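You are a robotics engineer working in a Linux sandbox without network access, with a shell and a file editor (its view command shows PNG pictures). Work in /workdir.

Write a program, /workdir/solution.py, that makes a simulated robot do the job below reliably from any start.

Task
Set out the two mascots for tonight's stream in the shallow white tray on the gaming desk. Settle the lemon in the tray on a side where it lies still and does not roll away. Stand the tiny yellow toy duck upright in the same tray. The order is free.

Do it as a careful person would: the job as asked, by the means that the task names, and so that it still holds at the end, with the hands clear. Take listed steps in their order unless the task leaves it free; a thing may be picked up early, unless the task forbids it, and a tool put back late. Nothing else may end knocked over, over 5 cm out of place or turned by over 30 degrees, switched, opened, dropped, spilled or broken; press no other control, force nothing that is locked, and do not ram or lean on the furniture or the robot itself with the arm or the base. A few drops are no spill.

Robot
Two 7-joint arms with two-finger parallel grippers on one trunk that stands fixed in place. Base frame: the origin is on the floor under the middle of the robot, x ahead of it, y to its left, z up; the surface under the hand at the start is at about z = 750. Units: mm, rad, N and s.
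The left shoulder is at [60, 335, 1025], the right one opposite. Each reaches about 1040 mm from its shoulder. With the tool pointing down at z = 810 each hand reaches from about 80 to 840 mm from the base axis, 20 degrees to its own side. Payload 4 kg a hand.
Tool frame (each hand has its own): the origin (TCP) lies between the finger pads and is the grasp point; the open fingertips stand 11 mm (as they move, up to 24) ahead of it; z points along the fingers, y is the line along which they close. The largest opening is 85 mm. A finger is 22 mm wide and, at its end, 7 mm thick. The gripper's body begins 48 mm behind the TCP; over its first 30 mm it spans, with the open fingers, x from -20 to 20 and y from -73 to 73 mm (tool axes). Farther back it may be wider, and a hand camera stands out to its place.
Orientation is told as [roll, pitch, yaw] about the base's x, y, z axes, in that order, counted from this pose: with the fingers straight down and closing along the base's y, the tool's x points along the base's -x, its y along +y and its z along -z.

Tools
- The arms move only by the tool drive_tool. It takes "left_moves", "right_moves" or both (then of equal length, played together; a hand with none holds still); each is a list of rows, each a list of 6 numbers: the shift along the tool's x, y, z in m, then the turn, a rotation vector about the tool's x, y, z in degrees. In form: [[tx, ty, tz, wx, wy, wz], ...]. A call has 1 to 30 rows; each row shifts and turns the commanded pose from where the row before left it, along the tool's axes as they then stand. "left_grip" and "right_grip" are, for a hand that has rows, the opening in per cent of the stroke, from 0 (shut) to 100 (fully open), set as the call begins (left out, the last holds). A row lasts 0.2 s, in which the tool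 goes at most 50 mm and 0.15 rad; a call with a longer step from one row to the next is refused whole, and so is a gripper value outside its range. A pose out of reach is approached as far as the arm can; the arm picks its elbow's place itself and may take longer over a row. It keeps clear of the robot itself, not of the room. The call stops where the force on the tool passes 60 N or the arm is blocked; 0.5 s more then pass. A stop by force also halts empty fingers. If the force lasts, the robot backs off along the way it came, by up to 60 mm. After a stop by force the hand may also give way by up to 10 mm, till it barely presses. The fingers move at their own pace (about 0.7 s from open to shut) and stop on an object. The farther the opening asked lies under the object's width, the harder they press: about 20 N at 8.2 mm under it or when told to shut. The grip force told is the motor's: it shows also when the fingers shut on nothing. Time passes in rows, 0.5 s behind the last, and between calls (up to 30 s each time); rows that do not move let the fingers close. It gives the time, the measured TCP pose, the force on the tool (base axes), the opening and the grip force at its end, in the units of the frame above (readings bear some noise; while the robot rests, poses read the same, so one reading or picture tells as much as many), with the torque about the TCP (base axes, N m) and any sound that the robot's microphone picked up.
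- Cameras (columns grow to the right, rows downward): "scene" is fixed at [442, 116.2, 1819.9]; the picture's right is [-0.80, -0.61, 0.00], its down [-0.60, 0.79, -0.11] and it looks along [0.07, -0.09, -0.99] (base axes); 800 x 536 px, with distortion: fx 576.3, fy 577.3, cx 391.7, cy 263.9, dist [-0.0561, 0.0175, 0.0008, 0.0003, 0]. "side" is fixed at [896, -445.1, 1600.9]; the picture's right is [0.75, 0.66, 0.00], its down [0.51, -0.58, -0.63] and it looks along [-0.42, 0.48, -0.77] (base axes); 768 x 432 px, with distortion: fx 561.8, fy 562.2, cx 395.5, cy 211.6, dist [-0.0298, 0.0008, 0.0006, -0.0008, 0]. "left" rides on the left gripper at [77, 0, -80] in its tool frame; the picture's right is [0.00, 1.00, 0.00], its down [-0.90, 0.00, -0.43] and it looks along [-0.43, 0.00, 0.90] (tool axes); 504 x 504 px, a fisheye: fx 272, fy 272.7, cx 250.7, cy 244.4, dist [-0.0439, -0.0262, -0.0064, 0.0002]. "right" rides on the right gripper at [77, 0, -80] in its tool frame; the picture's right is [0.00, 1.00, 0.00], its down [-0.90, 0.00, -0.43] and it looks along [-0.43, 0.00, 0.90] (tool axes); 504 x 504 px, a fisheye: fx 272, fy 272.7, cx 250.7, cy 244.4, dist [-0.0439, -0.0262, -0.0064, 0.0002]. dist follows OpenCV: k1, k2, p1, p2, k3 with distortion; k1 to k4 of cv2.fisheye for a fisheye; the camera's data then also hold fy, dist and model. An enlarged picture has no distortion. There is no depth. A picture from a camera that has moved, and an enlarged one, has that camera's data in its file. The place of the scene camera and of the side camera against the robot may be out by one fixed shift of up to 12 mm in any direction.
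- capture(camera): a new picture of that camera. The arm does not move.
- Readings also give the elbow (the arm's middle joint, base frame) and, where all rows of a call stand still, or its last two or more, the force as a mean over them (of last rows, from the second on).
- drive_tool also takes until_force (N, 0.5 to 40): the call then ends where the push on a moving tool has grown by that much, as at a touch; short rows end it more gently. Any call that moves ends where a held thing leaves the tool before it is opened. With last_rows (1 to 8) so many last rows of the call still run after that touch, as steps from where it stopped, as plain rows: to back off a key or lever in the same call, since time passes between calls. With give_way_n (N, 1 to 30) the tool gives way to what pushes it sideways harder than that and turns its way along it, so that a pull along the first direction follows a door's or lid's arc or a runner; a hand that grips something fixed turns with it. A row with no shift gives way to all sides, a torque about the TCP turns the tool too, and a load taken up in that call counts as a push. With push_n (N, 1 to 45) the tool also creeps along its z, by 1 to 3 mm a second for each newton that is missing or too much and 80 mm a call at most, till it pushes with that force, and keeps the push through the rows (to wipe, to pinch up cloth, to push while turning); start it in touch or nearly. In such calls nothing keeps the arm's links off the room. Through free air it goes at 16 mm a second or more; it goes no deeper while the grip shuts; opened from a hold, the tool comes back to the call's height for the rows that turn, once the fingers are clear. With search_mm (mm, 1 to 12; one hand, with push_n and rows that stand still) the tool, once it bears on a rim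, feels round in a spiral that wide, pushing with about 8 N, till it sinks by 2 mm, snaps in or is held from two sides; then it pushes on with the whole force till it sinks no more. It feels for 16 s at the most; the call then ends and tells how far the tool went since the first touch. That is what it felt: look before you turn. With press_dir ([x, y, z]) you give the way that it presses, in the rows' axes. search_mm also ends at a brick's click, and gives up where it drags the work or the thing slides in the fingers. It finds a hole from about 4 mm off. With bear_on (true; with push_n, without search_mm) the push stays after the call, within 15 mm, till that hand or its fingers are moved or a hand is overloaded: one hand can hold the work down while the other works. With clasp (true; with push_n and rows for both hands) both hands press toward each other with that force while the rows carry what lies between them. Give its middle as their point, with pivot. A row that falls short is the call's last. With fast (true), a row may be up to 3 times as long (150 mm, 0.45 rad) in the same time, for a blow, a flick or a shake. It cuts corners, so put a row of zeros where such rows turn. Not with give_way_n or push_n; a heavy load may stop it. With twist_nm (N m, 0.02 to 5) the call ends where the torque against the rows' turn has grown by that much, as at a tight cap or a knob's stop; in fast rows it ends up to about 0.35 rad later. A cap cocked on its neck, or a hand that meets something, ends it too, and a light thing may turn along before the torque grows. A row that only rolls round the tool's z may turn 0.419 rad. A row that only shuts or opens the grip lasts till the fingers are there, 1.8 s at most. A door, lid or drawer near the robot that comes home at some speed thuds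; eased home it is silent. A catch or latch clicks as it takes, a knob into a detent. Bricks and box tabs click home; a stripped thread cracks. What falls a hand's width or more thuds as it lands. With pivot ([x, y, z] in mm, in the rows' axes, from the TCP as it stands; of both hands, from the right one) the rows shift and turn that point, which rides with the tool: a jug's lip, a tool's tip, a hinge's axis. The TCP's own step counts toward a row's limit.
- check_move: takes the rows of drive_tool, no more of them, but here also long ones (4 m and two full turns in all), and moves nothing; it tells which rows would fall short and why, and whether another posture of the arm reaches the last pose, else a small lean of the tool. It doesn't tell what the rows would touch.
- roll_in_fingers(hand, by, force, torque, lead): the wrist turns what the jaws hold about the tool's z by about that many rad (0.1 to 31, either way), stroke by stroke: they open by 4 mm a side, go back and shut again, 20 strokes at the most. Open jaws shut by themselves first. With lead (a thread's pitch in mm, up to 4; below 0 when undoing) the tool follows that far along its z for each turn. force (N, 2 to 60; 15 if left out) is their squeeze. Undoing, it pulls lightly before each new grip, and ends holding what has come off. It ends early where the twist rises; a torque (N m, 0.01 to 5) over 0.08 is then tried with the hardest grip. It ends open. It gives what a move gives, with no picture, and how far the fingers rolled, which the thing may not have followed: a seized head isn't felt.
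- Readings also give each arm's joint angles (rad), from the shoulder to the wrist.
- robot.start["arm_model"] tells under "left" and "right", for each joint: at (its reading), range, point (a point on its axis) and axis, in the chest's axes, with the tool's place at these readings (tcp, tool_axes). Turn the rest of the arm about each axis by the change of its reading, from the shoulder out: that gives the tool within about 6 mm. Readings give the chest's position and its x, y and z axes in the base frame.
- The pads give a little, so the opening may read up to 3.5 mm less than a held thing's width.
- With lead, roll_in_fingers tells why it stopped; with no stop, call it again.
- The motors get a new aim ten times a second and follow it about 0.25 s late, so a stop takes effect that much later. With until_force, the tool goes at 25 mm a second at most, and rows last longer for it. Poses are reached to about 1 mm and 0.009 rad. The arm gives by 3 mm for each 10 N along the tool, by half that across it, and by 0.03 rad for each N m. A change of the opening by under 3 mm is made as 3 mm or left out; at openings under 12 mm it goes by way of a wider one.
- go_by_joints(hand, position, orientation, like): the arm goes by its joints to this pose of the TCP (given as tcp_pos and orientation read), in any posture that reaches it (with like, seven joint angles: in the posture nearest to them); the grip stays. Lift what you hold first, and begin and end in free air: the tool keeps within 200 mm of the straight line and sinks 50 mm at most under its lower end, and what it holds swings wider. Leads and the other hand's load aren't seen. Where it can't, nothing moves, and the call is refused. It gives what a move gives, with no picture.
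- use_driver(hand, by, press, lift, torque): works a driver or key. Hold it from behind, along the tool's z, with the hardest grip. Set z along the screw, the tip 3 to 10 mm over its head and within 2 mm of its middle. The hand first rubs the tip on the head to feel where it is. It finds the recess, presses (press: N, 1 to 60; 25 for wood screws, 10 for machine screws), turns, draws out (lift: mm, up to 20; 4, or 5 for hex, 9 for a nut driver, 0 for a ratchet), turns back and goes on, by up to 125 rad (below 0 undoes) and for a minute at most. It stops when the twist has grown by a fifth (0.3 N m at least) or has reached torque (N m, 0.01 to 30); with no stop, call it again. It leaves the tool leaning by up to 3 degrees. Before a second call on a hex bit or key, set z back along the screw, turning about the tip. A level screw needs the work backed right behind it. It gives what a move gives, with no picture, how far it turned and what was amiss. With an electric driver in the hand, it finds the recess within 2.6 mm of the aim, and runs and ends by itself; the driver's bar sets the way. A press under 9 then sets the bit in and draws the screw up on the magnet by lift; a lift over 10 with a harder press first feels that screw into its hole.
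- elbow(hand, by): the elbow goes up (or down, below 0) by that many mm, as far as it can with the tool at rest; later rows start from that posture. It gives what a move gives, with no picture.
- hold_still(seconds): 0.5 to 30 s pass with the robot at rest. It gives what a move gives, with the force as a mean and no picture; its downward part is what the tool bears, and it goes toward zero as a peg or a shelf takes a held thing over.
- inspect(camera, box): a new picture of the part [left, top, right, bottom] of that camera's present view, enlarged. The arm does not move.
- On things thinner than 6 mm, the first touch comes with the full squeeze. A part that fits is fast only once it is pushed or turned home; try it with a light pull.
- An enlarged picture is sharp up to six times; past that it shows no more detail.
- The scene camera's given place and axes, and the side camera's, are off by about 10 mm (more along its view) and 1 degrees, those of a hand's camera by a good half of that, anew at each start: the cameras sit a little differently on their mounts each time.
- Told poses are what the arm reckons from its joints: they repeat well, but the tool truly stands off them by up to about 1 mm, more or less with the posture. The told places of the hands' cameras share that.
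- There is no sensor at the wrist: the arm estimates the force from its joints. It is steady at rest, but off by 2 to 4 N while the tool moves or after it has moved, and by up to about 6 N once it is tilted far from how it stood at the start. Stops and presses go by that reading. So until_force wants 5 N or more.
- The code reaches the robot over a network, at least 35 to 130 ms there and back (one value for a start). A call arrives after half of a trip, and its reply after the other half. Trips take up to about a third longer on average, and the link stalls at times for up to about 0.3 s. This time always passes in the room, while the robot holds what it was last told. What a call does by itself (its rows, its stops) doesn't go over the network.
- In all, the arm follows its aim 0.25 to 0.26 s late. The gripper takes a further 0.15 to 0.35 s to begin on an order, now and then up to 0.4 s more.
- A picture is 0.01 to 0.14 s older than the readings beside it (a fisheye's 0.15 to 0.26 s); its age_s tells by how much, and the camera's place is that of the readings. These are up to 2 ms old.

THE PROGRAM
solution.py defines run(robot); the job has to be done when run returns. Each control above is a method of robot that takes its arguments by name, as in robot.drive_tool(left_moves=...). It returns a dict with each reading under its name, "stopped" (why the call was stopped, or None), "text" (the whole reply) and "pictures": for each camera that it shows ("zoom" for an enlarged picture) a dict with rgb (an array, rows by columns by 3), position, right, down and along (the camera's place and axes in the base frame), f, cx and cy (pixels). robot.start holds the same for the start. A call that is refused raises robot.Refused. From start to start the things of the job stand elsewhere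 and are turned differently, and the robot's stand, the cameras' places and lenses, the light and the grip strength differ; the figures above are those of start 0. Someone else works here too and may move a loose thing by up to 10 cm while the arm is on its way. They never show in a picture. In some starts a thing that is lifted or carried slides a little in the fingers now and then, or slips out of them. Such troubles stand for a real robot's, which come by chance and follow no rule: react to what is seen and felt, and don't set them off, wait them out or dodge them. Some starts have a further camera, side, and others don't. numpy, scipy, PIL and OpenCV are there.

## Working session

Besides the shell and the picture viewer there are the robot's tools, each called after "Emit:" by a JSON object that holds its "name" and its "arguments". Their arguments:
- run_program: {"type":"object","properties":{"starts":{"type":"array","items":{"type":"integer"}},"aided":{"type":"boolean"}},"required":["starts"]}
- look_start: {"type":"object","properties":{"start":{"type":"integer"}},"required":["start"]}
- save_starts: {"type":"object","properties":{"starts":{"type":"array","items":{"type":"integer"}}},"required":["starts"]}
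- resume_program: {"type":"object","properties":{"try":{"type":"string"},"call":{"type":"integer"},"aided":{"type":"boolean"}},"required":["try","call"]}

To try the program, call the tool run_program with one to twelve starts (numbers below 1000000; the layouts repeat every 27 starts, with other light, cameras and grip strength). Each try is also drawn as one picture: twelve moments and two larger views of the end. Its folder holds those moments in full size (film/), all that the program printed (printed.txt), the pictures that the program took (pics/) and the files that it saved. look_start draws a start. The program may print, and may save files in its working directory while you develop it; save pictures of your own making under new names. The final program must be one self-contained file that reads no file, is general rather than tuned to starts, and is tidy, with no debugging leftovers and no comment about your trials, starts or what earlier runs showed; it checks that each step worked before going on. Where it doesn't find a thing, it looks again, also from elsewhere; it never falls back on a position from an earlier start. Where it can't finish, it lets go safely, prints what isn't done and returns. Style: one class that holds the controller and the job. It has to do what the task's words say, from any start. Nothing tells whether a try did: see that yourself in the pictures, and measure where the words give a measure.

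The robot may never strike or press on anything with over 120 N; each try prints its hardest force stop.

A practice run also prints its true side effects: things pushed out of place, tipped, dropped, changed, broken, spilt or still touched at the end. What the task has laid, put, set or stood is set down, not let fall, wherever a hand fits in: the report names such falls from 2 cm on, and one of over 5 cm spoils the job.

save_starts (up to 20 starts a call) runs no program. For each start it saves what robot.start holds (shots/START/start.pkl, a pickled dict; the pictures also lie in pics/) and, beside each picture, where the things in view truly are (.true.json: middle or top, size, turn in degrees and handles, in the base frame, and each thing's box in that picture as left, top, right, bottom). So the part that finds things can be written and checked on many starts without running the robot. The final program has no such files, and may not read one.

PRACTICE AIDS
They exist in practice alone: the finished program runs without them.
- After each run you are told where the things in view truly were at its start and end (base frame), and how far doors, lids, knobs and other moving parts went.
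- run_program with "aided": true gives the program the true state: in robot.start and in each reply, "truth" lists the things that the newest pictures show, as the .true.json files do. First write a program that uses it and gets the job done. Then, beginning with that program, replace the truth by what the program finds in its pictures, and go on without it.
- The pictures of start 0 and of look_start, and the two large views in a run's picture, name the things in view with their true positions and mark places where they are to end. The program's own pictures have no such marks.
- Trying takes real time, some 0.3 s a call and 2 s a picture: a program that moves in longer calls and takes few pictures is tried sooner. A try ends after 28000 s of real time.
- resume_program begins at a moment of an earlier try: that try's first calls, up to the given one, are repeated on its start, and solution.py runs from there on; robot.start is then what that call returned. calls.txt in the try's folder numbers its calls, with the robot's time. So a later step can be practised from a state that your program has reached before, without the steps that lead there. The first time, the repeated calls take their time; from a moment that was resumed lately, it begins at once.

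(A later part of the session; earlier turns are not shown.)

```bash
cd /workdir && sed -n 680,1032p solution.py
```

```text
        return self.desk[1] + self.desk[0] @ local

    def in_desk_frame(self, points):
        return (points - self.desk[1]) @ self.desk[0]

    def ground(self, points, boxes, margin):
        """The heights of desk, tray and these boxes under points, with the things widened by a margin."""
        outside = (np.abs(self.in_tray_frame(points)[..., :2]) - TRAY_HALF).max(-1)
        heights = np.select([outside < -5 - margin / 2, outside < margin / 2], [FLOOR, RIM + 1.5], DESK)
        for x, y, half_x, half_y, yaw, top in boxes:
            local = (self.in_desk_frame(points) - (x, y, 0)) @ turn(UP, yaw)
            inside = np.all(np.abs(local[..., :2]) < (half_x + margin, half_y + margin), -1)
            heights = np.maximum(heights, top * inside)
        return heights

    def overlap(self, place, axes, opening, margin, middle=None):
        """How much higher the hand has to be to clear the equipment by a margin.

        Given a mascot's middle, a low box within which that lies is left out.
        """
        points = place + hand_points(opening) @ axes.T
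        boxes = [box for box in EQUIPMENT if middle is None or box in TALL or self.ground(middle, [box], 0) < middle[2]]
        return max((self.ground(points, boxes, margin) - points[:, 2]).max().round(), 0)

    def hiding(self, middle, place, axes):
        """How much of the sight lines from the camera of a hand at this pose to a mascot runs through equipment."""
        edges = middle + [7 * level(heading) + 5 * UP for heading in range(0, 360, 60)]
        points = np.linspace(edges, place + axes @ CAMERA, 30)[2:]
        return np.mean(self.ground(points, EQUIPMENT, 0) > points[..., 2])

    # ---- finding and nearing a mascot

    def perch_heading(self, point):
        """The hand's heading at the desk's back that keeps the wrist off both loudspeaker and microphone."""
        return np.interp(self.in_desk_frame(point)[1], (430, 490), (34, 44))

    def look_closely(self, hand, thing, point):
        """A mascot's pose from close by, keeping the hand away from the tall things at the desk's back."""
        along, across, _ = self.in_desk_frame(point)
        if along < 180 and across < 280:
            return self.see(hand, thing, point) if self.hover(hand, point, 55, point[2] + 138) else None
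        views = [(point - 150 * axes[:, 2], axes) for axes in (aim(self.perch_heading(point), SLANT), aim(0, SLANT))]
        if not perched(point):
            from_above = [(point + ahead * level(heading) + 138 * UP, aim(heading))
                          for ahead in (45, 10) for heading in (45, 80, 10)]
            views += [view for view in from_above
                      if not self.overlap(*view, self.width(hand), 15) and self.posture(hand, *view) is not None]
            views.sort(key=lambda view: self.hiding(point, *view))
        for view in views[:4]:
            pose = self.travel(hand, *view) and self.see(hand, thing, point)
            if pose:
                return pose
        return None

    def locate(self, hand, thing):
        """Search for a mascot with all cameras and from several places, and measure it from close by."""
        for lookout in (None,) + thing["lookouts"]:
            if lookout and not self.travel(hand, self.on_desk(lookout[:3]), aim(*lookout[3:])):
                continue
            for camera in [hand] + self.fixed_cameras:
                rough = self.see(camera, thing)
                pose = rough and self.look_closely(hand, thing, rough[1])
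                if pose:
                    return pose
        return None

    def close_in(self, hand, thing, pose, place, axes, opening):
        """Bring the open fingers to a place by a mascot, following it by eye while nothing hides it.

        Gives the mascot's newest pose and "there", "blocked" or, if it is not as it was, "changed".
        """
        offset = place - pose[1]
        first = thing["stops"][0]
        for distance in thing["stops"]:
            goal = pose[1] + offset - distance * axes[:, 2]
            if not (self.travel(hand, goal, axes) if distance == first else self.move(hand, goal, axes, touch=8)):
                return pose, "blocked"
            if distance == first:
                self.grip(hand, opening)
            if self.hiding(pose[1], goal, axes):
                continue
            seen = self.see(hand, thing, pose[1], pose[0])
            if seen is None:
                return (pose, "there") if distance == 0 else (None, "changed")
            if (np.linalg.norm(seen[1] - pose[1]) > 5 + 0.1 * distance
                    or abs(seen[0][:, thing["axis"]] @ pose[0][:, thing["axis"]]) < 0.96):
                return seen, "changed"
            pose = seen
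        return pose, "there"

    # ---- the duck

    def duck_grasp(self, pose, axes, shift):
        """The TCP's place and the opening with the fingertips on the ground to both sides of the duck's body.

        shift is how far the duck is off the middle of the fingers, along the tool's x and y.
        """
        duck_axes, middle = pose
        one, other = extent(DUCK, duck_axes, axes[:, 1]), extent(DUCK, duck_axes, -axes[:, 1])
        opening = one + other + 15
        low_edge = -11 * np.clip(axes[2, 0] / np.sin(np.radians(SLANT)), -1, 1)
        place = middle - axes @ (shift[0] + low_edge, shift[1] + (other - one) / 2, tip_reach(opening))
        seen, known = middle[2] - extent(DUCK, duck_axes, -UP), self.ground(middle, FLAT_TOPS, 0)
        place[2] = (known if abs(known - seen) < 6 else seen) + fingers_depth(axes, opening)
        return place, opening

    def duck_overlap(self, pose, axes, shift, margin):
        place, opening = self.duck_grasp(pose, axes, shift)
        return 0 if perched(pose[1]) else self.overlap(place, axes, opening, margin, pose[1])

    def duck_grasps(self, pose):
        """Tool axes and shifts with which the hand can take the duck, the roomiest and surest first."""
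        duck_axes, middle = pose
        lying = duck_axes[2, 2] < 0.8
        lengthwise = heading_of(-duck_axes[:, 2] if lying else duck_axes[:, 0])
        shifts = list(itertools.product((0, 3, -3, 6, -6, 8, -8), (0, 5, -5)))

        def drawback(way):
            axes, shift = way
            along = -axes[:, 0] @ level(lengthwise)
            awkward = (10 * (1 - along ** 2) + 1.5 * abs(shift[0] - 3 * along) + abs(shift[1])
                       + 30 * abs(axes[2, 0]) + 8 * (axes[:, 0] @ level(20) > 0) + 2 * along * lying)
            return awkward + 10 * sum(self.duck_overlap(pose, axes, shift, margin) for margin in (4, 1.5, -1))

        def possible(way):
            place, axes = self.duck_grasp(pose, *way)[0], way[0]
            return self.duck_overlap(pose, *way, -3) < 14 and all(
                self.posture("left", place - back * axes[:, 2], axes) is not None for back in (0, 104))

        if perched(middle):
            ways = [(aim(self.perch_heading(middle) + off, SLANT), (0, 0)) for off in (0, -6, 6)]
        else:
            aims = [aim(lengthwise + across) for across in range(0, 360, 18)]
            aims += [aim(heading, 20) for heading in range(-100, 121, 20)]
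            aims += [aim(heading, -7) for heading in (-10, 8, 26)]
            ways = sorted((min(((axes, shift) for shift in shifts), key=drawback) for axes in aims), key=drawback)
        if lying and abs(lengthwise - RIGHTING) < 22:
            righting = aim(lengthwise, 90 - SLANT, camera_over=True), (0, 0)
            if self.over_tray(middle) and self.duck_overlap(pose, *righting, 6) == 0:
                ways.insert(0, righting)
        return list(itertools.islice(filter(possible, ways), 4))

    def take_duck(self, pose, axes, shift):
        """Grip the duck; gives its newest pose and "held", "blocked" or "changed".

        In a corner of the tray the fingers reach too little of it to lift it, and slide it to the middle instead.
        """
        place, opening = self.duck_grasp(pose, axes, shift)
        lift = self.duck_overlap(pose, axes, shift, 1.5)
        cornered = lift > 5 and self.over_tray(pose[1])
        lift = lift if cornered or lift <= 5 else 0
        pose, outcome = self.close_in("left", DUCK, pose, place + (6 + lift) * UP, axes, opening)
        if outcome != "there":
            return pose, outcome
        place = self.duck_grasp(pose, axes, shift)[0] + lift * UP
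        self.move("left", place + 6 * UP, axes, touch=8)
        if lift > 0:
            self.move("left", place, axes, step=1, touch=6)
        elif self.feel_down("left", place, axes):
            self.move("left", self.pose("left")[0] + 1.2 * UP, axes)
        else:
            return pose, "blocked"
        self.grip("left", 0)
        if not self.holds("left") or self.width("left") > opening - 6:
            self.grip("left", opening)
            return None, "blocked"
        if not cornered:
            return pose, "held"
        self.move("left", self.pose("left")[0] + 28 * unit((self.tray[1] - pose[1]) * (1, 1, 0)), axes, step=4)
        self.let_go("left")
        return None, "changed"

    def duck_goal(self, held):
        """Where the hand sets the duck down: upright in its place or, if it is not held so, lying ready for that.

        held is the duck's pose in the tool's axes. Gives the TCP's place and the tool's axes.
        """
        crown = held[0][:, 2]
        slant, roll = np.degrees([np.arctan2(-crown[0], -crown[2]), np.arcsin(crown[1])])
        stands = -35 < slant < SLANT + 22 and abs(roll) < 30
        if stands:
            choices = [turn(level(heading), np.clip(roll, -15, 15)) @ aim(heading, np.clip(slant, -20, SLANT + 4))
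                       for heading in (-20, -32, -8, -45)]
        else:
            choices = [aim(RIGHTING + off - heading_of(aim(0) @ -crown)) for off in (0, 8, -8, 16, -16)]
        for axes in choices:
            place = self.in_room(DUCK_PLACE if stands else (10, 0, 0)) - axes @ held[1]
            place[2] = FLOOR + max(extent(DUCK, axes @ held[0], -UP) - axes[2] @ held[1],
                                   fingers_depth(axes, self.width("left")))
            if all(self.posture("left", place + lift * UP, axes) is not None for lift in (0, 20)):
                return place, axes
        raise RuntimeError("the left hand cannot reach the tray")

    def bring_duck(self, pose):
        """Carry the gripped duck low to the tray; tells whether it was set down there."""
        start, start_axes = self.pose("left")
        held = start_axes.T @ pose[0], start_axes.T @ (pose[1] - start) * (1, 0, 1)
        place, axes = self.duck_goal(held)
        distance = np.linalg.norm(self.in_desk_frame(start)[:2])
        points = OFF_PERCH + ROUTE if perched(pose[1]) else [p for p in ROUTE if np.hypot(*p[:2]) < distance - 20]
        route = [(self.on_desk(point), start_axes if point[0] > 150 else axes) for point in points]
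        route.append((place + 19 * UP, axes))
        self.move("left", start + max(10, route[0][0][2] - start[2]) * UP, start_axes, step=10)
        if distance > 300 and not perched(pose[1]) and self.holds("left") and self.would_brush("left", *route[0]):
            self.travel("left", *route[0])
        arrived = all(self.holds("left") and self.swing("left", *waypoint) for waypoint in route)
        if arrived:
            now, now_axes = self.pose("left")
            seen = self.see("left", DUCK, now + now_axes @ held[1], now_axes @ held[0], tilt_weight=3.0)
            if seen and np.linalg.norm(now_axes.T @ (seen[1] - now) - held[1]) < 16:
                place, axes = self.duck_goal((now_axes.T @ seen[0], now_axes.T @ (seen[1] - now)))
            arrived = self.swing("left", place + 14 * UP, axes)
        if arrived and self.holds("left"):
            return self.set_down("left", place, axes, ease=1.0)
        self.put_down_here("left")
        return False

    def standing_duck(self, hand):
        """How far along the tray the duck stands upright in it, seen by a hand over the tray, or None."""
        pose = self.see(hand, DUCK, self.in_room(DUCK_PLACE) + 8 * UP)
        if pose is None or pose[0][2, 2] < 0.94:
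            return None
        along, _, height = self.in_tray_frame(pose[1])
        return along if self.over_tray(pose[1], 10) and height < 16 else None

    def stand_duck(self):
        """Stand the duck in the tray's far end, wherever and however it is; tells whether it stands there."""
        pose, blocked = None, 0
        for _ in range(ATTEMPTS):
            pose = pose or self.locate("left", DUCK)
            grasps = pose and self.duck_grasps(pose)
            if not grasps:
                return False
            pose, outcome = self.take_duck(pose, *grasps[blocked % len(grasps)])
            blocked += outcome == "blocked"
            if outcome == "held":
                placed, pose, blocked = self.bring_duck(pose), None, 0
                if not placed:
                    print("The duck did not arrive in the fingers; looking for it again.")
                self.call("hold_still", seconds=1.5)
                self.find_tray("left")
                along = self.standing_duck("left") if placed else None
                if along is not None and along > DUCK_PLACE[0] - 11:
                    return True
        return False

    # ---- the lemon

    def lemon_grasp(self, middle, axes):
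        """The TCP's place at the lemon's waist, moved aside or up where a finger would meet something."""
        places = [middle + axes @ (0, aside, -7) for aside in (0, 2, -2, 4, -4, 6, -6)]
        place = min(places, key=lambda p: sum(self.overlap(p, axes, LEMON_OPENING, m, middle) for m in (5, 3, 1)))
        return place + min(self.overlap(place, axes, LEMON_OPENING, 2, middle), 15) * UP

    def lemon_plans(self, pose, goal):
        """Grips and the poses that lay the lemon at a goal, on the side it lay on and along the tray."""
        lengthwise, middle = heading_of(pose[0][:, 0]), pose[1]
        model = self.robot.start["arm_model"]["right"]
        outward = (middle - self.chain("right", np.array(model["at"]))[2][1]) * (1, 1, 0)
        spin = (heading_of(self.tray[0][:, 0]) - lengthwise + 90) % 180 - 90
        spins = [spin] + [spin - 180 * np.sign(spin)] * int(abs(spin) > 25)
        plans = []
        for lean, spin, flip in itertools.product((0, 8, 15, 22), spins, (0, 180)):
            axes = turn(np.cross(UP, outward), lean) @ aim(lengthwise + flip)
            end_axes = turn(UP, spin) @ axes
            place = self.lemon_grasp(middle, axes)
            end = goal + end_axes @ ((place - middle) @ axes * (1, 0, 1))
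            postures = [self.posture("right", *p) for p in ((place, axes), (end, end_axes))]
            if all(p is not None for p in postures) and np.abs(postures[0] - postures[1]).max() < 3.6:
                plans.append((place, axes, end, end_axes))
        return plans

    def carry_lemon(self, local_goal):
        """Lay the lemon at a place in the tray's frame; tells whether it was set down there."""
        pose, blocked = None, 0
        for _ in range(10):
            pose = pose or self.locate("right", LEMON)
            plans = pose and self.lemon_plans(pose, self.in_room(local_goal) + 28 * UP)
            if not plans:
                return False
            place, axes, end, end_axes = plans[blocked % len(plans)]
            seen, outcome = self.close_in("right", LEMON, pose, place, axes, LEMON_OPENING)
            blocked += outcome == "blocked"
            if outcome != "there":
                pose = seen
                continue
            place, pose = place + seen[1] - pose[1], None
            self.move("right", place, axes, touch=8)
            above = end + 35 * UP
            if self.hold_gently("right"):
                self.move("right", place + 38 * UP, axes, step=10)
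            arrived = self.holds("right") and self.move("right", above, end_axes, step=16)
            if self.holds("right") and (arrived or self.swing("right", above, end_axes)):
                if self.set_down("right", end, end_axes):
                    return True
            self.put_down_here("right")
            print("The lemon did not arrive in the fingers; looking for it again.")
            self.call("hold_still", seconds=3)
        return False

    def lemon_lies_still(self):
        """Whether the lemon lies at rest on the tray's floor, seen by the right hand over the tray."""
        pose = self.see("right", LEMON, self.in_room(LEMON_PLACE) + 28 * UP)
        for _ in range(4):
            if pose is None or not self.over_tray(pose[1], (33, 24)):
                return False
            self.call("hold_still", seconds=2)
            last, pose = pose, self.see("right", LEMON, pose[1], pose[0])
            if pose and np.linalg.norm(pose[1] - last[1]) < 1.5:
                return True
        return False

    # ---- the job

    def use(self, hand):
        """Get the other hand out of the way and this one ready to work."""
        self.rest("right" if hand == "left" else "left")
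        if self.tray is None:
            self.find_tray(hand)
        self.calibrate(hand)
        self.desk = self.desk or self.tray

    def set_out(self):
        """Stand the duck first, while the hand has room in the tray, then lay the lemon, and check both."""
        duck_done = lemon_done = False
        try:
            self.use("left")
            duck_done = self.stand_duck()
            for _ in range(4):
                self.use("right")
                if not self.carry_lemon(LEMON_PLACE):
                    break
                self.find_tray("right")
                lemon_done = self.lemon_lies_still()
                if duck_done and self.standing_duck("right") is None:
                    duck_done = lemon_done = False
                    self.carry_lemon(LEMON_ASIDE)
                    self.use("left")
                    duck_done = self.stand_duck()
                if lemon_done:
                    break
        except (RuntimeError, ValueError, self.robot.Refused) as trouble:
            print("Stopped:", trouble)
        finally:
            for hand in ("right", "left"):
                self.put_down_here(hand)
                self.rest(hand)
        print("The duck stands in the tray." if duck_done else "Not done: standing the duck in the tray.")
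        print("The lemon lies still in the tray." if lemon_done else "Not done: settling the lemon in the tray.")


def run(robot):
    MascotSetter(robot).set_out()
```

```bash
cd /workdir && cp final.py final_v6.py && cp -r parts parts_v6 && python -m pyflakes solution.py 2>&1 | head; cat res.sh; ls runs | tail -5
```

```text
python3.13: No module named pyflakes
#!/bin/bash
cd /workdir; date; for d in runs/$1_*; do echo == $d; grep -E 'RESULT|Trace|Error|^grasps|^take_duck =>|^bring_duck =>' $d/log.txt | sed -E "s/^RESULT/\n/; s/^grasps \['([^']*)'.*/<\1>/; s/^take_duck => //; s/^bring_duck => (.).*/B\1/; s/hd //; s/ sh / /; s/, /,/g; s/ +/ /g" | awk '{printf "%s ", $0} /^$/{print ""}'; echo; done; python t15.py runs/$1_*
030_start58
030_start59
030_start60
030_start61
030_start62
```

Emit:
{"name": "run_program", "arguments": {"starts": [120,121,122,123,124,125,126,127,128,129]}}

```text
start 120: the program ran to its end; ended at 163 s after 116 calls; force stops 0; side effects: none; picture: runs/031_start120/film.png
truly, at the start (base frame, mm): lemon middle [440.0, -341.0, 778.0], turned 26.0 degrees; badge blanks tray top [390.0, -160.0, 753.0], turned -90.0 degrees; toy duck middle [770.0, 267.0, 862.0], turned 179.0 degrees; desk microphone middle [478.0, 355.0, 947.0], turned -28.0 degrees; smoked glass jar middle [408.0, 230.0, 800.0], turned -90.0 degrees; stream pad intro key middle [452.0, 124.0, 772.0], slid to -0.0 (shut 0.0, open 3.0); stream pad clip key middle [426.0, 126.0, 772.0], slid to -0.0 (shut 0.0, open 3.0); stream pad live key middle [454.0, 150.0, 772.0], slid to -0.0 (shut 0.0, open 3.0); stream pad mute key middle [428.0, 152.0, 772.0], slid to -0.0 (shut 0.0, open 3.0); stream pad desk key middle [450.0, 98.0, 772.0],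 slid to -0.0 (shut 0.0, open 3.0); stream pad cam one key middle [424.0, 99.0, 772.0], slid to -0.0 (shut 0.0, open 3.0); stream pad booth key middle [448.0, 71.0, 772.0], slid to -0.0 (shut 0.0, open 3.0); stream pad cam two key middle [422.0, 73.0, 772.0], slid to -0.0 (shut 0.0, open 3.0); stream pad break key middle [446.0, 45.0, 772.0], slid to -0.0 (shut 0.0, open 3.0); stream pad chat key middle [420.0, 47.0, 772.0], slid to -0.0 (shut 0.0, open 3.0); monitor mono key middle [585.0, 144.0, 790.0], slid to -0.0 (shut 0.0, open 3.0)
truly, at the end (base frame, mm): lemon middle [360.0, -159.0, 781.0], turned 3.0 degrees; badge blanks tray top [390.0, -160.0, 753.0], turned -90.0 degrees; toy duck middle [437.0, -157.0, 766.0], turned 106.0 degrees; stream pad desk key middle [450.0, 98.0, 772.0], slid to -0.0 (shut 0.0, open 3.0); stream pad intro key middle [452.0, 124.0, 772.0], slid to -0.0 (shut 0.0, open 3.0); stream pad cam one key middle [424.0, 99.0, 772.0], slid to -0.0 (shut 0.0, open 3.0); stream pad clip key middle [426.0, 126.0, 772.0], slid to -0.0 (shut 0.0, open 3.0); stream pad booth key middle [448.0, 71.0, 772.0], slid to -0.0 (shut 0.0, open 3.0); stream pad live key middle [454.0, 150.0, 772.0], slid to -0.0 (shut 0.0, open 3.0); stream pad cam two key middle [422.0, 73.0, 772.0], slid to -0.0 (shut 0.0, open 3.0); stream pad mute key middle [428.0, 152.0, 772.0], slid to -0.0 (shut 0.0, open 3.0); stream pad break key middle [446.0, 45.0, 772.0], slid to -0.0 (shut 0.0, open 3.0); smoked glass jar middle [408.0, 230.0, 800.0], turned -90.0 degrees; stream pad chat key middle [420.0, 47.0, 772.0], slid to -0.0 (shut 0.0, open 3.0); desk microphone middle [478.0, 355.0, 947.0], turned -28.0 degrees; stream pad end key middle [444.0, 18.0, 772.0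], slid to -0.0 (shut 0.0, open 3.0)
truly, parts that move: stream pad intro key slides from 0 (shut) to 3 (open) mm: -0 at the start, -0 to -0 on the way, -0 at the end; stream pad clip key slides from 0 (shut) to 3 (open) mm: -0 at the start, -0 to -0 on the way, -0 at the end; stream pad live key slides from 0 (shut) to 3 (open) mm: -0 at the start, -0 to -0 on the way, -0 at the end; stream pad mute key slides from 0 (shut) to 3 (open) mm: -0 at the start, -0 to -0 on the way, -0 at the end; stream pad desk key slides from 0 (shut) to 3 (open) mm: -0 at the start, -0 to -0 on the way, -0 at the end; stream pad cam one key slides from 0 (shut) to 3 (open) mm: -0 at the start, -0 to -0 on the way, -0 at the end; stream pad booth key slides from 0 (shut) to 3 (open) mm: -0 at the start, -0 to -0 on the way, -0 at the end; stream pad cam two key slides from 0 (shut) to 3 (open) mm: -0 at the start, -0 to -0 on the way, -0 at the end
The duck stands in the tray.
The lemon lies still in the tray.

start 121: the program ran to its end; ended at 138 s after 112 calls; force stops 0; side effects: none; picture: runs/031_start121/film.png
truly, at the start (base frame, mm): lemon middle [287.0, -309.0, 778.0], turned -109.0 degrees; badge blanks tray top [340.0, -160.0, 753.0], turned -90.0 degrees; toy duck middle [709.0, 246.0, 862.0], turned -26.0 degrees; headphone level knob middle [594.0, 151.0, 808.0], turned to 40.0 degrees (shut 0.0, open 270.0); monitor mono key middle [535.0, 144.0, 790.0], slid to -0.0 (shut 0.0, open 3.0); monitor volume knob middle [554.0, 212.0, 803.0], turned to 90.0 degrees (shut 0.0, open 270.0); interface gain knob middle [680.0, 230.0, 829.0], turned to 0.0 degrees (shut 0.0, open 270.0); input trim knob middle [576.0, 282.0, 808.0], turned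 to 130.0 degrees (shut 0.0, open 270.0); monitor controller middle [575.0, 215.0, 781.0], turned -82.0 degrees; desk microphone middle [428.0, 355.0, 947.0], turned -28.0 degrees; monitor mute key middle [517.0, 272.0, 790.0], slid to -0.0 (shut 0.0, open 3.0); midi keyboard c three key middle [512.0, -370.0, 777.0], turned to -0.0 degrees (shut 0.0, open 4.0); midi keyboard c sharp three key middle [533.0, -381.0, 783.0], turned to -0.0 degrees (shut 0.0, open 4.0); interface input key middle [681.0, 262.0, 833.0], slid to -0.0 (shut 0.0, open 3.0); midi keyboard d three key middle [507.0, -391.0, 777.0], turned to -0.0 degrees (shut 0.0, open 4.0); stream pad live key middle [404.0, 150.0, 772.0], slid to -0.0 (shut 0.0, open 3.0)
truly, at the end (base frame, mm): lemon middle [310.0, -162.0, 781.0], turned -177.0 degrees; badge blanks tray top [340.0, -160.0, 753.0], turned -90.0 degrees; toy duck middle [384.0, -161.0, 766.0], turned -84.0 degrees; midi keyboard g three key middle [507.0, -449.0, 777.0], turned to -0.0 degrees (shut 0.0, open 4.0); midi keyboard a three key middle [507.0, -469.0, 777.0], turned to -0.0 degrees (shut 0.0, open 4.0); monitor mono key middle [535.0, 144.0, 790.0], slid to -0.0 (shut 0.0, open 3.0); midi keyboard f three key middle [512.0, -428.0, 777.0], turned to -0.0 degrees (shut 0.0, open 4.0); midi keyboard g sharp three key middle [533.0, -459.0, 783.0], turned to -0.0 degrees (shut 0.0, open 4.0); midi keyboard f sharp three key middle [533.0, -440.0, 783.0], turned to -0.0 degrees (shut 0.0, open 4.0); midi keyboard e three key middle [512.0, -411.0, 777.0], turned to -0.0 degrees (shut 0.0, open 4.0); midi keyboard b three key middle [512.0, -490.0, 777.0], turned to -0.0 degrees (shut 0.0, open 4.0); midi keyboard a sharp three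 key middle [533.0, -479.0, 783.0], turned to -0.0 degrees (shut 0.0, open 4.0); midi keyboard d three key middle [507.0, -391.0, 777.0], turned to -0.0 degrees (shut 0.0, open 4.0); midi keyboard c four key middle [512.0, -507.0, 777.0], turned to -0.0 degrees (shut 0.0, open 4.0); stream pad intro key middle [402.0, 124.0, 772.0], slid to -0.0 (shut 0.0, open 3.0); stream pad desk key middle [400.0, 98.0, 772.0], slid to -0.0 (shut 0.0, open 3.0)
truly, parts that move: headphone level knob turns from 0 (shut) to 270 (open) degrees: 40 at the start, 40 to 40 on the way, 40 at the end; monitor mono key slides from 0 (shut) to 3 (open) mm: -0 at the start, -0 to -0 on the way, -0 at the end; monitor volume knob turns from 0 (shut) to 270 (open) degrees: 90 at the start, 90 to 90 on the way, 90 at the end; interface gain knob turns from 0 (shut) to 270 (open) degrees: 0 at the start, 0 to 0 on the way, 0 at the end; input trim knob turns from 0 (shut) to 270 (open) degrees: 130 at the start, 130 to 130 on the way, 130 at the end; monitor mute key slides from 0 (shut) to 3 (open) mm: -0 at the start, -0 to -0 on the way, -0 at the end; midi keyboard c three key turns from 0 (shut) to 4 (open) degrees: -0 at the start, -0 to -0 on the way, -0 at the end; midi keyboard c sharp three key turns from 0 (shut) to 4 (open) degrees: -0 at the start, -0 to -0 on the way, -0 at the end
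The duck stands in the tray.
The lemon lies still in the tray.

start 122: the program ran to its end; ended at 134 s after 110 calls; force stops 0; side effects: none; picture: runs/031_start122/film.png
truly, at the start (base frame, mm): lemon middle [409.0, -341.0, 778.0], turned 86.0 degrees; badge blanks tray top [340.0, -160.0, 753.0], turned -90.0 degrees; toy duck middle [724.0, 270.0, 862.0], turned -6.0 degrees; midi keyboard c three key middle [512.0, -370.0, 777.0], turned to -0.0 degrees (shut 0.0, open 4.0); midi keyboard c sharp three key middle [533.0, -381.0, 783.0], turned to -0.0 degrees (shut 0.0, open 4.0); midi keyboard d three key middle [507.0, -391.0, 777.0], turned to -0.0 degrees (shut 0.0, open 4.0); midi keyboard d sharp three key middle [533.0, -400.0, 783.0], turned to -0.0 degrees (shut 0.0, open 4.0); laptop save key middle [602.0, -232.0, 774.0], slid to -0.0 (shut 0.0, open 3.0); midi keyboard e three key middle [512.0, -411.0, 777.0], turned to -0.0 degrees (shut 0.0, open 4.0); midi keyboard tone knob middle [617.0, -382.0, 797.0], turned to 0.0 degrees (shut 0.0, open 270.0); laptop record key middle [602.0, -192.0, 774.0], slid to -0.0 (shut 0.0, open 3.0); midi keyboard f three key middle [512.0, -428.0, 777.0], turned to -0.0 degrees (shut 0.0, open 4.0); midi keyboard f sharp three key middle [533.0, -440.0, 783.0], turned to -0.0 degrees (shut 0.0, open 4.0); midi keyboard space knob middle [617.0, -416.0, 797.0], turned to 60.0 degrees (shut 0.0, open 270.0); midi keyboard g three key middle [507.0, -449.0, 777.0], turned to -0.0 degrees (shut 0.0, open 4.0); midi keyboard g sharp three key middle [533.0, -459.0, 783.0], turned to -0.0 degrees (shut 0.0, open 4.0)
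truly, at the end (base frame, mm): lemon middle [310.0, -159.0, 781.0], turned 3.0 degrees; badge blanks tray top [340.0, -160.0, 753.0], turned -90.0 degrees; toy duck middle [381.0, -162.0, 766.0], turned -76.0 degrees; midi keyboard g three key middle [507.0, -449.0, 777.0], turned to -0.0 degrees (shut 0.0, open 4.0); midi keyboard a three key middle [507.0, -469.0, 777.0], turned to -0.0 degrees (shut 0.0, open 4.0); midi keyboard f three key middle [512.0, -428.0, 777.0], turned to -0.0 degrees (shut 0.0, open 4.0); monitor mono key middle [535.0, 144.0, 790.0], slid to -0.0 (shut 0.0, open 3.0); midi keyboard g sharp three key middle [533.0, -459.0, 783.0], turned to -0.0 degrees (shut 0.0, open 4.0); midi keyboard f sharp three key middle [533.0, -440.0, 783.0], turned to -0.0 degrees (shut 0.0, open 4.0); midi keyboard e three key middle [512.0, -411.0, 777.0], turned to -0.0 degrees (shut 0.0, open 4.0); midi keyboard b three key middle [512.0, -490.0, 777.0], turned to -0.0 degrees (shut 0.0, open 4.0); midi keyboard a sharp three key middle [533.0, -479.0, 783.0], turned to -0.0 degrees (shut 0.0, open 4.0); midi keyboard d three key middle [507.0, -391.0, 777.0], turned to -0.0 degrees (shut 0.0, open 4.0); midi keyboard c four key middle [512.0, -507.0, 777.0], turned to -0.0 degrees (shut 0.0, open 4.0); midi keyboard d sharp three key middle [533.0, -400.0, 783.0], turned to -0.0 degrees (shut 0.0, open 4.0); stream pad intro key middle [402.0, 124.0, 772.0], slid to -0.0 (shut 0.0, open 3.0)
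truly, parts that move: midi keyboard c three key turns from 0 (shut) to 4 (open) degrees: -0 at the start, -0 to -0 on the way, -0 at the end; midi keyboard c sharp three key turns from 0 (shut) to 4 (open) degrees: -0 at the start, -0 to -0 on the way, -0 at the end; midi keyboard d three key turns from 0 (shut) to 4 (open) degrees: -0 at the start, -0 to -0 on the way, -0 at the end; midi keyboard d sharp three key turns from 0 (shut) to 4 (open) degrees: -0 at the start, -0 to -0 on the way, -0 at the end; laptop save key slides from 0 (shut) to 3 (open) mm: -0 at the start, -0 to -0 on the way, -0 at the end; midi keyboard e three key turns from 0 (shut) to 4 (open) degrees: -0 at the start, -0 to -0 on the way, -0 at the end; midi keyboard tone knob turns from 0 (shut) to 270 (open) degrees: 0 at the start, 0 to 0 on the way, 0 at the end; laptop record key slides from 0 (shut) to 3 (open) mm: -0 at the start, -0 to -0 on the way, -0 at the end
The duck stands in the tray.
The lemon lies still in the tray.

start 123: the program ran to its end; ended at 263 s after 191 calls; force stops 0; side effects: none; picture: runs/031_start123/film.png
truly, at the start (base frame, mm): lemon middle [440.0, -338.0, 778.0], turned 152.0 degrees; badge blanks tray top [390.0, -160.0, 753.0], turned -90.0 degrees; toy duck middle [775.0, 258.0, 862.0], turned -75.0 degrees; desk microphone middle [478.0, 355.0, 947.0], turned -28.0 degrees; smoked glass jar middle [408.0, 230.0, 800.0], turned -90.0 degrees; stream pad intro key middle [452.0, 124.0, 772.0], slid to -0.0 (shut 0.0, open 3.0); stream pad clip key middle [426.0, 126.0, 772.0], slid to -0.0 (shut 0.0, open 3.0); stream pad live key middle [454.0, 150.0, 772.0], slid to -0.0 (shut 0.0, open 3.0); stream pad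 desk key middle [450.0, 98.0, 772.0], slid to -0.0 (shut 0.0, open 3.0); stream pad mute key middle [428.0, 152.0, 772.0], slid to -0.0 (shut 0.0, open 3.0); stream pad cam one key middle [424.0, 99.0, 772.0], slid to -0.0 (shut 0.0, open 3.0); stream pad booth key middle [448.0, 71.0, 772.0], slid to -0.0 (shut 0.0, open 3.0); stream pad cam two key middle [422.0, 73.0, 772.0], slid to -0.0 (shut 0.0, open 3.0); stream pad break key middle [446.0, 45.0, 772.0], slid to -0.0 (shut 0.0, open 3.0); stream pad chat key middle [420.0, 47.0, 772.0], slid to -0.0 (shut 0.0, open 3.0); stream key pad middle [408.0, 88.0, 758.0], turned -94.0 degrees
truly, at the end (base frame, mm): lemon middle [363.0, -159.0, 781.0], turned -177.0 degrees; badge blanks tray top [390.0, -160.0, 753.0], turned -90.0 degrees; toy duck middle [435.0, -155.0, 766.0], turned 42.0 degrees; stream pad desk key middle [450.0, 98.0, 772.0], slid to -0.0 (shut 0.0, open 3.0); stream pad intro key middle [452.0, 124.0, 772.0], slid to -0.0 (shut 0.0, open 3.0); stream pad cam one key middle [424.0, 99.0, 772.0], slid to -0.0 (shut 0.0, open 3.0); stream pad clip key middle [426.0, 126.0, 772.0], slid to -0.0 (shut 0.0, open 3.0); stream pad booth key middle [448.0, 71.0, 772.0], slid to -0.0 (shut 0.0, open 3.0); stream pad live key middle [454.0, 150.0, 772.0], slid to -0.0 (shut 0.0, open 3.0); stream pad cam two key middle [422.0, 73.0, 772.0], slid to -0.0 (shut 0.0, open 3.0); stream pad mute key middle [428.0, 152.0, 772.0], slid to -0.0 (shut 0.0, open 3.0); stream pad break key middle [446.0, 45.0, 772.0], slid to -0.0 (shut 0.0, open 3.0); smoked glass jar middle [408.0, 230.0, 800.0], turned -90.0 degrees; stream pad chat key middle [420.0, 47.0, 772.0], slid to -0.0 (shut 0.0, open 3.0); desk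 microphone middle [478.0, 355.0, 947.0], turned -28.0 degrees; midi keyboard g three key middle [557.0, -449.0, 777.0], turned to -0.0 degrees (shut 0.0, open 4.0)
truly, parts that move: stream pad intro key slides from 0 (shut) to 3 (open) mm: -0 at the start, -0 to -0 on the way, -0 at the end; stream pad clip key slides from 0 (shut) to 3 (open) mm: -0 at the start, -0 to -0 on the way, -0 at the end; stream pad live key slides from 0 (shut) to 3 (open) mm: -0 at the start, -0 to -0 on the way, -0 at the end; stream pad desk key slides from 0 (shut) to 3 (open) mm: -0 at the start, -0 to -0 on the way, -0 at the end; stream pad mute key slides from 0 (shut) to 3 (open) mm: -0 at the start, -0 to -0 on the way, -0 at the end; stream pad cam one key slides from 0 (shut) to 3 (open) mm: -0 at the start, -0 to -0 on the way, -0 at the end; stream pad booth key slides from 0 (shut) to 3 (open) mm: -0 at the start, -0 to -0 on the way, -0 at the end; stream pad cam two key slides from 0 (shut) to 3 (open) mm: -0 at the start, -0 to -0 on the way, -0 at the end
The duck did not arrive in the fingers; looking for it again.
The duck stands in the tray.
The lemon lies still in the tray.

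start 124: the program ran to its end; ended at 143 s after 108 calls; force stops 0; side effects: none; picture: runs/031_start124/film.png
truly, at the start (base frame, mm): lemon middle [376.0, -359.0, 778.0], turned 172.0 degrees; badge blanks tray top [390.0, -210.0, 753.0], turned -90.0 degrees; toy duck middle [803.0, 187.0, 862.0], turned -62.0 degrees; desk microphone middle [478.0, 305.0, 947.0], turned -28.0 degrees; smoked glass jar middle [408.0, 180.0, 800.0], turned -90.0 degrees; stream pad live key middle [454.0, 100.0, 772.0], slid to -0.0 (shut 0.0, open 3.0); stream pad mute key middle [428.0, 102.0, 772.0], slid to -0.0 (shut 0.0, open 3.0); stream pad intro key middle [452.0, 74.0, 772.0], slid to -0.0 (shut 0.0, open 3.0); stream pad clip key middle [426.0, 76.0, 772.0], slid to -0.0 (shut 0.0, open 3.0); stream pad desk key middle [450.0, 48.0, 772.0], slid to -0.0 (shut 0.0, open 3.0); stream pad cam one key middle [424.0, 49.0, 772.0], slid to -0.0 (shut 0.0, open 3.0); stream pad booth key middle [448.0, 21.0, 772.0], slid to -0.0 (shut 0.0, open 3.0); stream pad cam two key middle [422.0, 23.0, 772.0], slid to -0.0 (shut 0.0, open 3.0); monitor mono key middle [585.0, 94.0, 790.0], slid to -0.0 (shut 0.0, open 3.0); monitor volume knob middle [604.0, 162.0, 803.0], turned to 90.0 degrees (shut 0.0, open 270.0); stream pad break key middle [446.0, -5.0, 772.0], slid to -0.0 (shut 0.0, open 3.0)
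truly, at the end (base frame, mm): lemon middle [359.0, -210.0, 781.0], turned -177.0 degrees; badge blanks tray top [390.0, -210.0, 753.0], turned -90.0 degrees; toy duck middle [432.0, -212.0, 766.0], turned -120.0 degrees; desk microphone middle [478.0, 305.0, 947.0], turned -28.0 degrees; smoked glass jar middle [408.0, 180.0, 800.0], turned -90.0 degrees; stream pad live key middle [454.0, 100.0, 772.0], slid to -0.0 (shut 0.0, open 3.0); stream pad mute key middle [428.0, 102.0, 772.0], slid to -0.0 (shut 0.0, open 3.0); stream pad intro key middle [452.0, 74.0, 772.0], slid to -0.0 (shut 0.0, open 3.0); stream pad clip key middle [426.0, 76.0, 772.0], slid to -0.0 (shut 0.0, open 3.0); stream pad desk key middle [450.0, 48.0, 772.0], slid to -0.0 (shut 0.0, open 3.0); stream pad cam one key middle [424.0, 49.0, 772.0], slid to -0.0 (shut 0.0, open 3.0); stream pad booth key middle [448.0, 21.0, 772.0], slid to -0.0 (shut 0.0, open 3.0); stream pad cam two key middle [422.0, 23.0, 772.0], slid to -0.0 (shut 0.0, open 3.0); midi keyboard d three key middle [557.0, -441.0, 777.0], turned to -0.0 degrees (shut 0.0, open 4.0); monitor mono key middle [585.0, 94.0, 790.0], slid to -0.0 (shut 0.0, open 3.0); midi keyboard e three key middle [562.0, -461.0, 777.0], turned to -0.0 degrees (shut 0.0, open 4.0)
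truly, parts that move: stream pad live key slides from 0 (shut) to 3 (open) mm: -0 at the start, -0 to -0 on the way, -0 at the end; stream pad mute key slides from 0 (shut) to 3 (open) mm: -0 at the start, -0 to -0 on the way, -0 at the end; stream pad intro key slides from 0 (shut) to 3 (open) mm: -0 at the start, -0 to -0 on the way, -0 at the end; stream pad clip key slides from 0 (shut) to 3 (open) mm: -0 at the start, -0 to -0 on the way, -0 at the end; stream pad desk key slides from 0 (shut) to 3 (open) mm: -0 at the start, -0 to -0 on the way, -0 at the end; stream pad cam one key slides from 0 (shut) to 3 (open) mm: -0 at the start, -0 to -0 on the way, -0 at the end; stream pad booth key slides from 0 (shut) to 3 (open) mm: -0 at the start, -0 to -0 on the way, -0 at the end; stream pad cam two key slides from 0 (shut) to 3 (open) mm: -0 at the start, -0 to -0 on the way, -0 at the end
The duck stands in the tray.
The lemon lies still in the tray.

start 125: the program ran to its end; ended at 148 s after 118 calls; force stops 0; side effects: none; picture: runs/031_start125/film.png
truly, at the start (base frame, mm): lemon middle [315.0, -258.0, 778.0], turned 101.0 degrees; badge blanks tray top [390.0, -110.0, 753.0], turned -90.0 degrees; toy duck middle [804.0, 272.0, 862.0], turned 109.0 degrees; monitor mono key middle [585.0, 194.0, 790.0], slid to -0.0 (shut 0.0, open 3.0); headphone level knob middle [644.0, 201.0, 808.0], turned to 40.0 degrees (shut 0.0, open 270.0); stream pad desk key middle [450.0, 148.0, 772.0], slid to -0.0 (shut 0.0, open 3.0); stream pad intro key middle [452.0, 174.0, 772.0], slid to -0.0 (shut 0.0, open 3.0); stream pad booth key middle [448.0, 121.0, 772.0], slid to -0.0 (shut 0.0, open 3.0); monitor volume knob middle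 [604.0, 262.0, 803.0], turned to 90.0 degrees (shut 0.0, open 270.0); stream pad live key middle [454.0, 200.0, 772.0], slid to -0.0 (shut 0.0, open 3.0); stream pad break key middle [446.0, 95.0, 772.0], slid to -0.0 (shut 0.0, open 3.0); stream pad cam one key middle [424.0, 149.0, 772.0], slid to -0.0 (shut 0.0, open 3.0); stream pad clip key middle [426.0, 176.0, 772.0], slid to -0.0 (shut 0.0, open 3.0); stream pad cam two key middle [422.0, 123.0, 772.0], slid to -0.0 (shut 0.0, open 3.0); stream pad end key middle [444.0, 68.0, 772.0], slid to -0.0 (shut 0.0, open 3.0); stream pad mute key middle [428.0, 202.0, 772.0], slid to -0.0 (shut 0.0, open 3.0)
truly, at the end (base frame, mm): lemon middle [363.0, -113.0, 781.0], turned -177.0 degrees; badge blanks tray top [390.0, -110.0, 753.0], turned -90.0 degrees; toy duck middle [433.0, -111.0, 766.0], turned 46.0 degrees; stream pad booth key middle [448.0, 121.0, 772.0], slid to -0.0 (shut 0.0, open 3.0); stream pad break key middle [446.0, 95.0, 772.0], slid to -0.0 (shut 0.0, open 3.0); stream pad cam two key middle [422.0, 123.0, 772.0], slid to -0.0 (shut 0.0, open 3.0); stream pad chat key middle [420.0, 97.0, 772.0], slid to -0.0 (shut 0.0, open 3.0); stream pad desk key middle [450.0, 148.0, 772.0], slid to -0.0 (shut 0.0, open 3.0); stream pad end key middle [444.0, 68.0, 772.0], slid to -0.0 (shut 0.0, open 3.0); stream pad cam one key middle [424.0, 149.0, 772.0], slid to -0.0 (shut 0.0, open 3.0); stream pad ads key middle [418.0, 70.0, 772.0], slid to -0.0 (shut 0.0, open 3.0); wireless mouse middle [427.0, -535.0, 773.0], turned -115.0 degrees; stream pad intro key middle [452.0, 174.0, 772.0], slid to -0.0 (shut 0.0, open 3.0); stream pad clip key middle [426.0, 176.0, 772.0], slid to -0.0 (shut 0.0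, open 3.0); stream pad live key middle [454.0, 200.0, 772.0], slid to -0.0 (shut 0.0, open 3.0); stream key pad middle [408.0, 138.0, 758.0], turned -94.0 degrees
truly, parts that move: monitor mono key slides from 0 (shut) to 3 (open) mm: -0 at the start, -0 to -0 on the way, -0 at the end; headphone level knob turns from 0 (shut) to 270 (open) degrees: 40 at the start, 40 to 40 on the way, 40 at the end; stream pad desk key slides from 0 (shut) to 3 (open) mm: -0 at the start, -0 to -0 on the way, -0 at the end; stream pad intro key slides from 0 (shut) to 3 (open) mm: -0 at the start, -0 to -0 on the way, -0 at the end; stream pad booth key slides from 0 (shut) to 3 (open) mm: -0 at the start, -0 to -0 on the way, -0 at the end; monitor volume knob turns from 0 (shut) to 270 (open) degrees: 90 at the start, 90 to 90 on the way, 90 at the end; stream pad live key slides from 0 (shut) to 3 (open) mm: -0 at the start, -0 to -0 on the way, -0 at the end; stream pad break key slides from 0 (shut) to 3 (open) mm: -0 at the start, -0 to -0 on the way, -0 at the end
The duck stands in the tray.
The lemon lies still in the tray.

start 126: the program ran to its end; ended at 159 s after 110 calls; force stops 0; side effects: none; picture: runs/031_start126/film.png
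truly, at the start (base frame, mm): lemon middle [399.0, -431.0, 778.0], turned 162.0 degrees; badge blanks tray top [340.0, -210.0, 753.0], turned -90.0 degrees; toy duck middle [713.0, 237.0, 862.0], turned 157.0 degrees; desk microphone middle [428.0, 305.0, 947.0], turned -28.0 degrees; monitor mono key middle [535.0, 94.0, 790.0], slid to -0.0 (shut 0.0, open 3.0); monitor volume knob middle [554.0, 162.0, 803.0], turned to 90.0 degrees (shut 0.0, open 270.0); midi keyboard c sharp three key middle [533.0, -431.0, 783.0], turned to -0.0 degrees (shut 0.0, open 4.0); midi keyboard c three key middle [512.0, -419.0, 777.0], turned to -0.0 degrees (shut 0.0, open 4.0); headphone level knob middle [594.0, 101.0, 808.0], turned to 40.0 degrees (shut 0.0, open 270.0); midi keyboard d sharp three key middle [533.0, -450.0, 783.0], turned to -0.0 degrees (shut 0.0, open 4.0); stream pad live key middle [404.0, 101.0, 772.0], slid to -0.0 (shut 0.0, open 3.0); midi keyboard d three key middle [507.0, -440.0, 777.0], turned to -0.0 degrees (shut 0.0, open 4.0); stream pad intro key middle [402.0, 74.0, 772.0], slid to -0.0 (shut 0.0, open 3.0); smoked glass jar middle [358.0, 180.0, 800.0], turned -90.0 degrees; midi keyboard e three key middle [512.0, -461.0, 777.0], turned to -0.0 degrees (shut 0.0, open 4.0); stream pad desk key middle [400.0, 48.0, 772.0], slid to -0.0 (shut 0.0, open 3.0)
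truly, at the end (base frame, mm): lemon middle [310.0, -209.0, 781.0], turned -177.0 degrees; badge blanks tray top [340.0, -210.0, 753.0], turned -90.0 degrees; toy duck middle [382.0, -207.0, 766.0], turned 98.0 degrees; desk microphone middle [428.0, 305.0, 947.0], turned -28.0 degrees; monitor volume knob middle [554.0, 162.0, 803.0], turned to 90.0 degrees (shut 0.0, open 270.0); monitor mono key middle [535.0, 94.0, 790.0], slid to -0.0 (shut 0.0, open 3.0); midi keyboard d three key middle [507.0, -440.0, 777.0], turned to -0.0 degrees (shut 0.0, open 4.0); midi keyboard e three key middle [512.0, -461.0, 777.0], turned to -0.0 degrees (shut 0.0, open 4.0); midi keyboard f three key middle [512.0, -478.0, 777.0], turned to -0.0 degrees (shut 0.0, open 4.0); midi keyboard c three key middle [512.0, -419.0, 777.0], turned to -0.0 degrees (shut 0.0, open 4.0); midi keyboard d sharp three key middle [533.0, -450.0, 783.0], turned to -0.0 degrees (shut 0.0, open 4.0); midi keyboard c sharp three key middle [533.0, -431.0, 783.0], turned to -0.0 degrees (shut 0.0, open 4.0); midi keyboard g three key middle [507.0, -499.0, 777.0], turned to -0.0 degrees (shut 0.0, open 4.0); smoked glass jar middle [358.0, 180.0, 800.0], turned -90.0 degrees; midi keyboard f sharp three key middle [533.0, -489.0, 783.0], turned to -0.0 degrees (shut 0.0, open 4.0); stream pad live key middle [404.0, 101.0, 772.0], slid to -0.0 (shut 0.0, open 3.0)
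truly, parts that move: monitor mono key slides from 0 (shut) to 3 (open) mm: -0 at the start, -0 to -0 on the way, -0 at the end; monitor volume knob turns from 0 (shut) to 270 (open) degrees: 90 at the start, 90 to 90 on the way, 90 at the end; midi keyboard c sharp three key turns from 0 (shut) to 4 (open) degrees: -0 at the start, -0 to -0 on the way, -0 at the end; midi keyboard c three key turns from 0 (shut) to 4 (open) degrees: -0 at the start, -0 to -0 on the way, -0 at the end; headphone level knob turns from 0 (shut) to 270 (open) degrees: 40 at the start, 40 to 40 on the way, 40 at the end; midi keyboard d sharp three key turns from 0 (shut) to 4 (open) degrees: -0 at the start, -0 to -0 on the way, -0 at the end; stream pad live key slides from 0 (shut) to 3 (open) mm: -0 at the start, -0 to -0 on the way, -0 at the end; midi keyboard d three key turns from 0 (shut) to 4 (open) degrees: -0 at the start, -0 to -0 on the way, -0 at the end
The duck stands in the tray.
The lemon lies still in the tray.

start 127: the program ran to its end; ended at 127 s after 108 calls; force stops 0; side effects: none; picture: runs/031_start127/film.png
truly, at the start (base frame, mm): lemon middle [291.0, -378.0, 778.0], turned 6.0 degrees; badge blanks tray top [340.0, -160.0, 753.0], turned -90.0 degrees; toy duck middle [697.0, 293.0, 862.0], turned 46.0 degrees; headphone level knob middle [594.0, 151.0, 808.0], turned to 40.0 degrees (shut 0.0, open 270.0); monitor mono key middle [535.0, 144.0, 790.0], slid to -0.0 (shut 0.0, open 3.0); monitor volume knob middle [554.0, 212.0, 803.0], turned to 90.0 degrees (shut 0.0, open 270.0); interface gain knob middle [680.0, 230.0, 829.0], turned to 0.0 degrees (shut 0.0, open 270.0); monitor controller middle [575.0,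 215.0, 781.0], turned -82.0 degrees; stream pad desk key middle [400.0, 98.0, 772.0], slid to -0.0 (shut 0.0, open 3.0); laptop undo key middle [602.0, -32.0, 774.0], slid to -0.0 (shut 0.0, open 3.0); stream pad intro key middle [402.0, 124.0, 772.0], slid to -0.0 (shut 0.0, open 3.0); stream pad booth key middle [398.0, 71.0, 772.0], slid to -0.0 (shut 0.0, open 3.0); stream pad live key middle [404.0, 150.0, 772.0], slid to -0.0 (shut 0.0, open 3.0); stream pad break key middle [396.0, 45.0, 772.0], slid to -0.0 (shut 0.0, open 3.0); input trim knob middle [576.0, 282.0, 808.0], turned to 130.0 degrees (shut 0.0, open 270.0); monitor mute key middle [517.0, 272.0, 790.0], slid to -0.0 (shut 0.0, open 3.0)
truly, at the end (base frame, mm): lemon middle [312.0, -161.0, 781.0], turned 2.0 degrees; badge blanks tray top [338.0, -164.0, 753.0], turned -91.0 degrees; toy duck middle [384.0, -164.0, 766.0], turned -10.0 degrees; midi keyboard g three key middle [507.0, -449.0, 777.0], turned to -0.0 degrees (shut 0.0, open 4.0); midi keyboard a three key middle [507.0, -469.0, 777.0], turned to -0.0 degrees (shut 0.0, open 4.0); midi keyboard f three key middle [512.0, -428.0, 777.0], turned to -0.0 degrees (shut 0.0, open 4.0); monitor mono key middle [535.0, 144.0, 790.0], slid to -0.0 (shut 0.0, open 3.0); midi keyboard g sharp three key middle [533.0, -459.0, 783.0], turned to -0.0 degrees (shut 0.0, open 4.0); midi keyboard f sharp three key middle [533.0, -440.0, 783.0], turned to -0.0 degrees (shut 0.0, open 4.0); midi keyboard e three key middle [512.0, -411.0, 777.0], turned to -0.0 degrees (shut 0.0, open 4.0); midi keyboard b three key middle [512.0, -490.0, 777.0], turned to -0.0 degrees (shut 0.0, open 4.0); midi keyboard a sharp three key middle [533.0, -479.0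, 783.0], turned to -0.0 degrees (shut 0.0, open 4.0); midi keyboard d three key middle [507.0, -391.0, 777.0], turned to -0.0 degrees (shut 0.0, open 4.0); midi keyboard c four key middle [512.0, -507.0, 777.0], turned to -0.0 degrees (shut 0.0, open 4.0); midi keyboard d sharp three key middle [533.0, -400.0, 783.0], turned to -0.0 degrees (shut 0.0, open 4.0); stream pad intro key middle [402.0, 124.0, 772.0], slid to -0.0 (shut 0.0, open 3.0)
truly, parts that move: headphone level knob turns from 0 (shut) to 270 (open) degrees: 40 at the start, 40 to 40 on the way, 40 at the end; monitor mono key slides from 0 (shut) to 3 (open) mm: -0 at the start, -0 to -0 on the way, -0 at the end; monitor volume knob turns from 0 (shut) to 270 (open) degrees: 90 at the start, 90 to 90 on the way, 90 at the end; interface gain knob turns from 0 (shut) to 270 (open) degrees: 0 at the start, 0 to 0 on the way, 0 at the end; stream pad desk key slides from 0 (shut) to 3 (open) mm: -0 at the start, -0 to -0 on the way, -0 at the end; laptop undo key slides from 0 (shut) to 3 (open) mm: -0 at the start, -0 to -0 on the way, -0 at the end; stream pad intro key slides from 0 (shut) to 3 (open) mm: -0 at the start, -0 to -0 on the way, -0 at the end; stream pad booth key slides from 0 (shut) to 3 (open) mm: -0 at the start, -0 to -0 on the way, -0 at the end
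The duck stands in the tray.
The lemon lies still in the tray.

start 128: the program ran to its end; ended at 151 s after 112 calls; force stops 0; side effects: none; picture: runs/031_start128/film.png
truly, at the start (base frame, mm): lemon middle [316.0, -380.0, 778.0], turned -179.0 degrees; badge blanks tray top [340.0, -160.0, 753.0], turned -90.0 degrees; toy duck middle [734.0, 219.0, 862.0], turned 103.0 degrees; midi keyboard c sharp three key middle [533.0, -381.0, 783.0], turned to -0.0 degrees (shut 0.0, open 4.0); midi keyboard c three key middle [512.0, -370.0, 777.0], turned to -0.0 degrees (shut 0.0, open 4.0); midi keyboard d three key middle [507.0, -391.0, 777.0], turned to -0.0 degrees (shut 0.0, open 4.0); midi keyboard d sharp three key middle [533.0, -400.0, 783.0], turned to -0.0 degrees (shut 0.0, open 4.0); midi keyboard e three key middle [512.0, -411.0, 777.0], turned to -0.0 degrees (shut 0.0, open 4.0); midi keyboard f three key middle [512.0, -428.0, 777.0], turned to -0.0 degrees (shut 0.0, open 4.0); midi keyboard f sharp three key middle [533.0, -440.0, 783.0], turned to -0.0 degrees (shut 0.0, open 4.0); midi keyboard g three key middle [507.0, -449.0, 777.0], turned to -0.0 degrees (shut 0.0, open 4.0); midi keyboard g sharp three key middle [533.0, -459.0, 783.0], turned to -0.0 degrees (shut 0.0, open 4.0); midi keyboard tone knob middle [617.0, -382.0, 797.0], turned to 0.0 degrees (shut 0.0, open 270.0); midi keyboard a three key middle [507.0, -469.0, 777.0], turned to -0.0 degrees (shut 0.0, open 4.0); midi keyboard space knob middle [617.0, -416.0, 797.0], turned to 60.0 degrees (shut 0.0, open 270.0); midi keyboard a sharp three key middle [533.0, -479.0, 783.0], turned to -0.0 degrees (shut 0.0, open 4.0)
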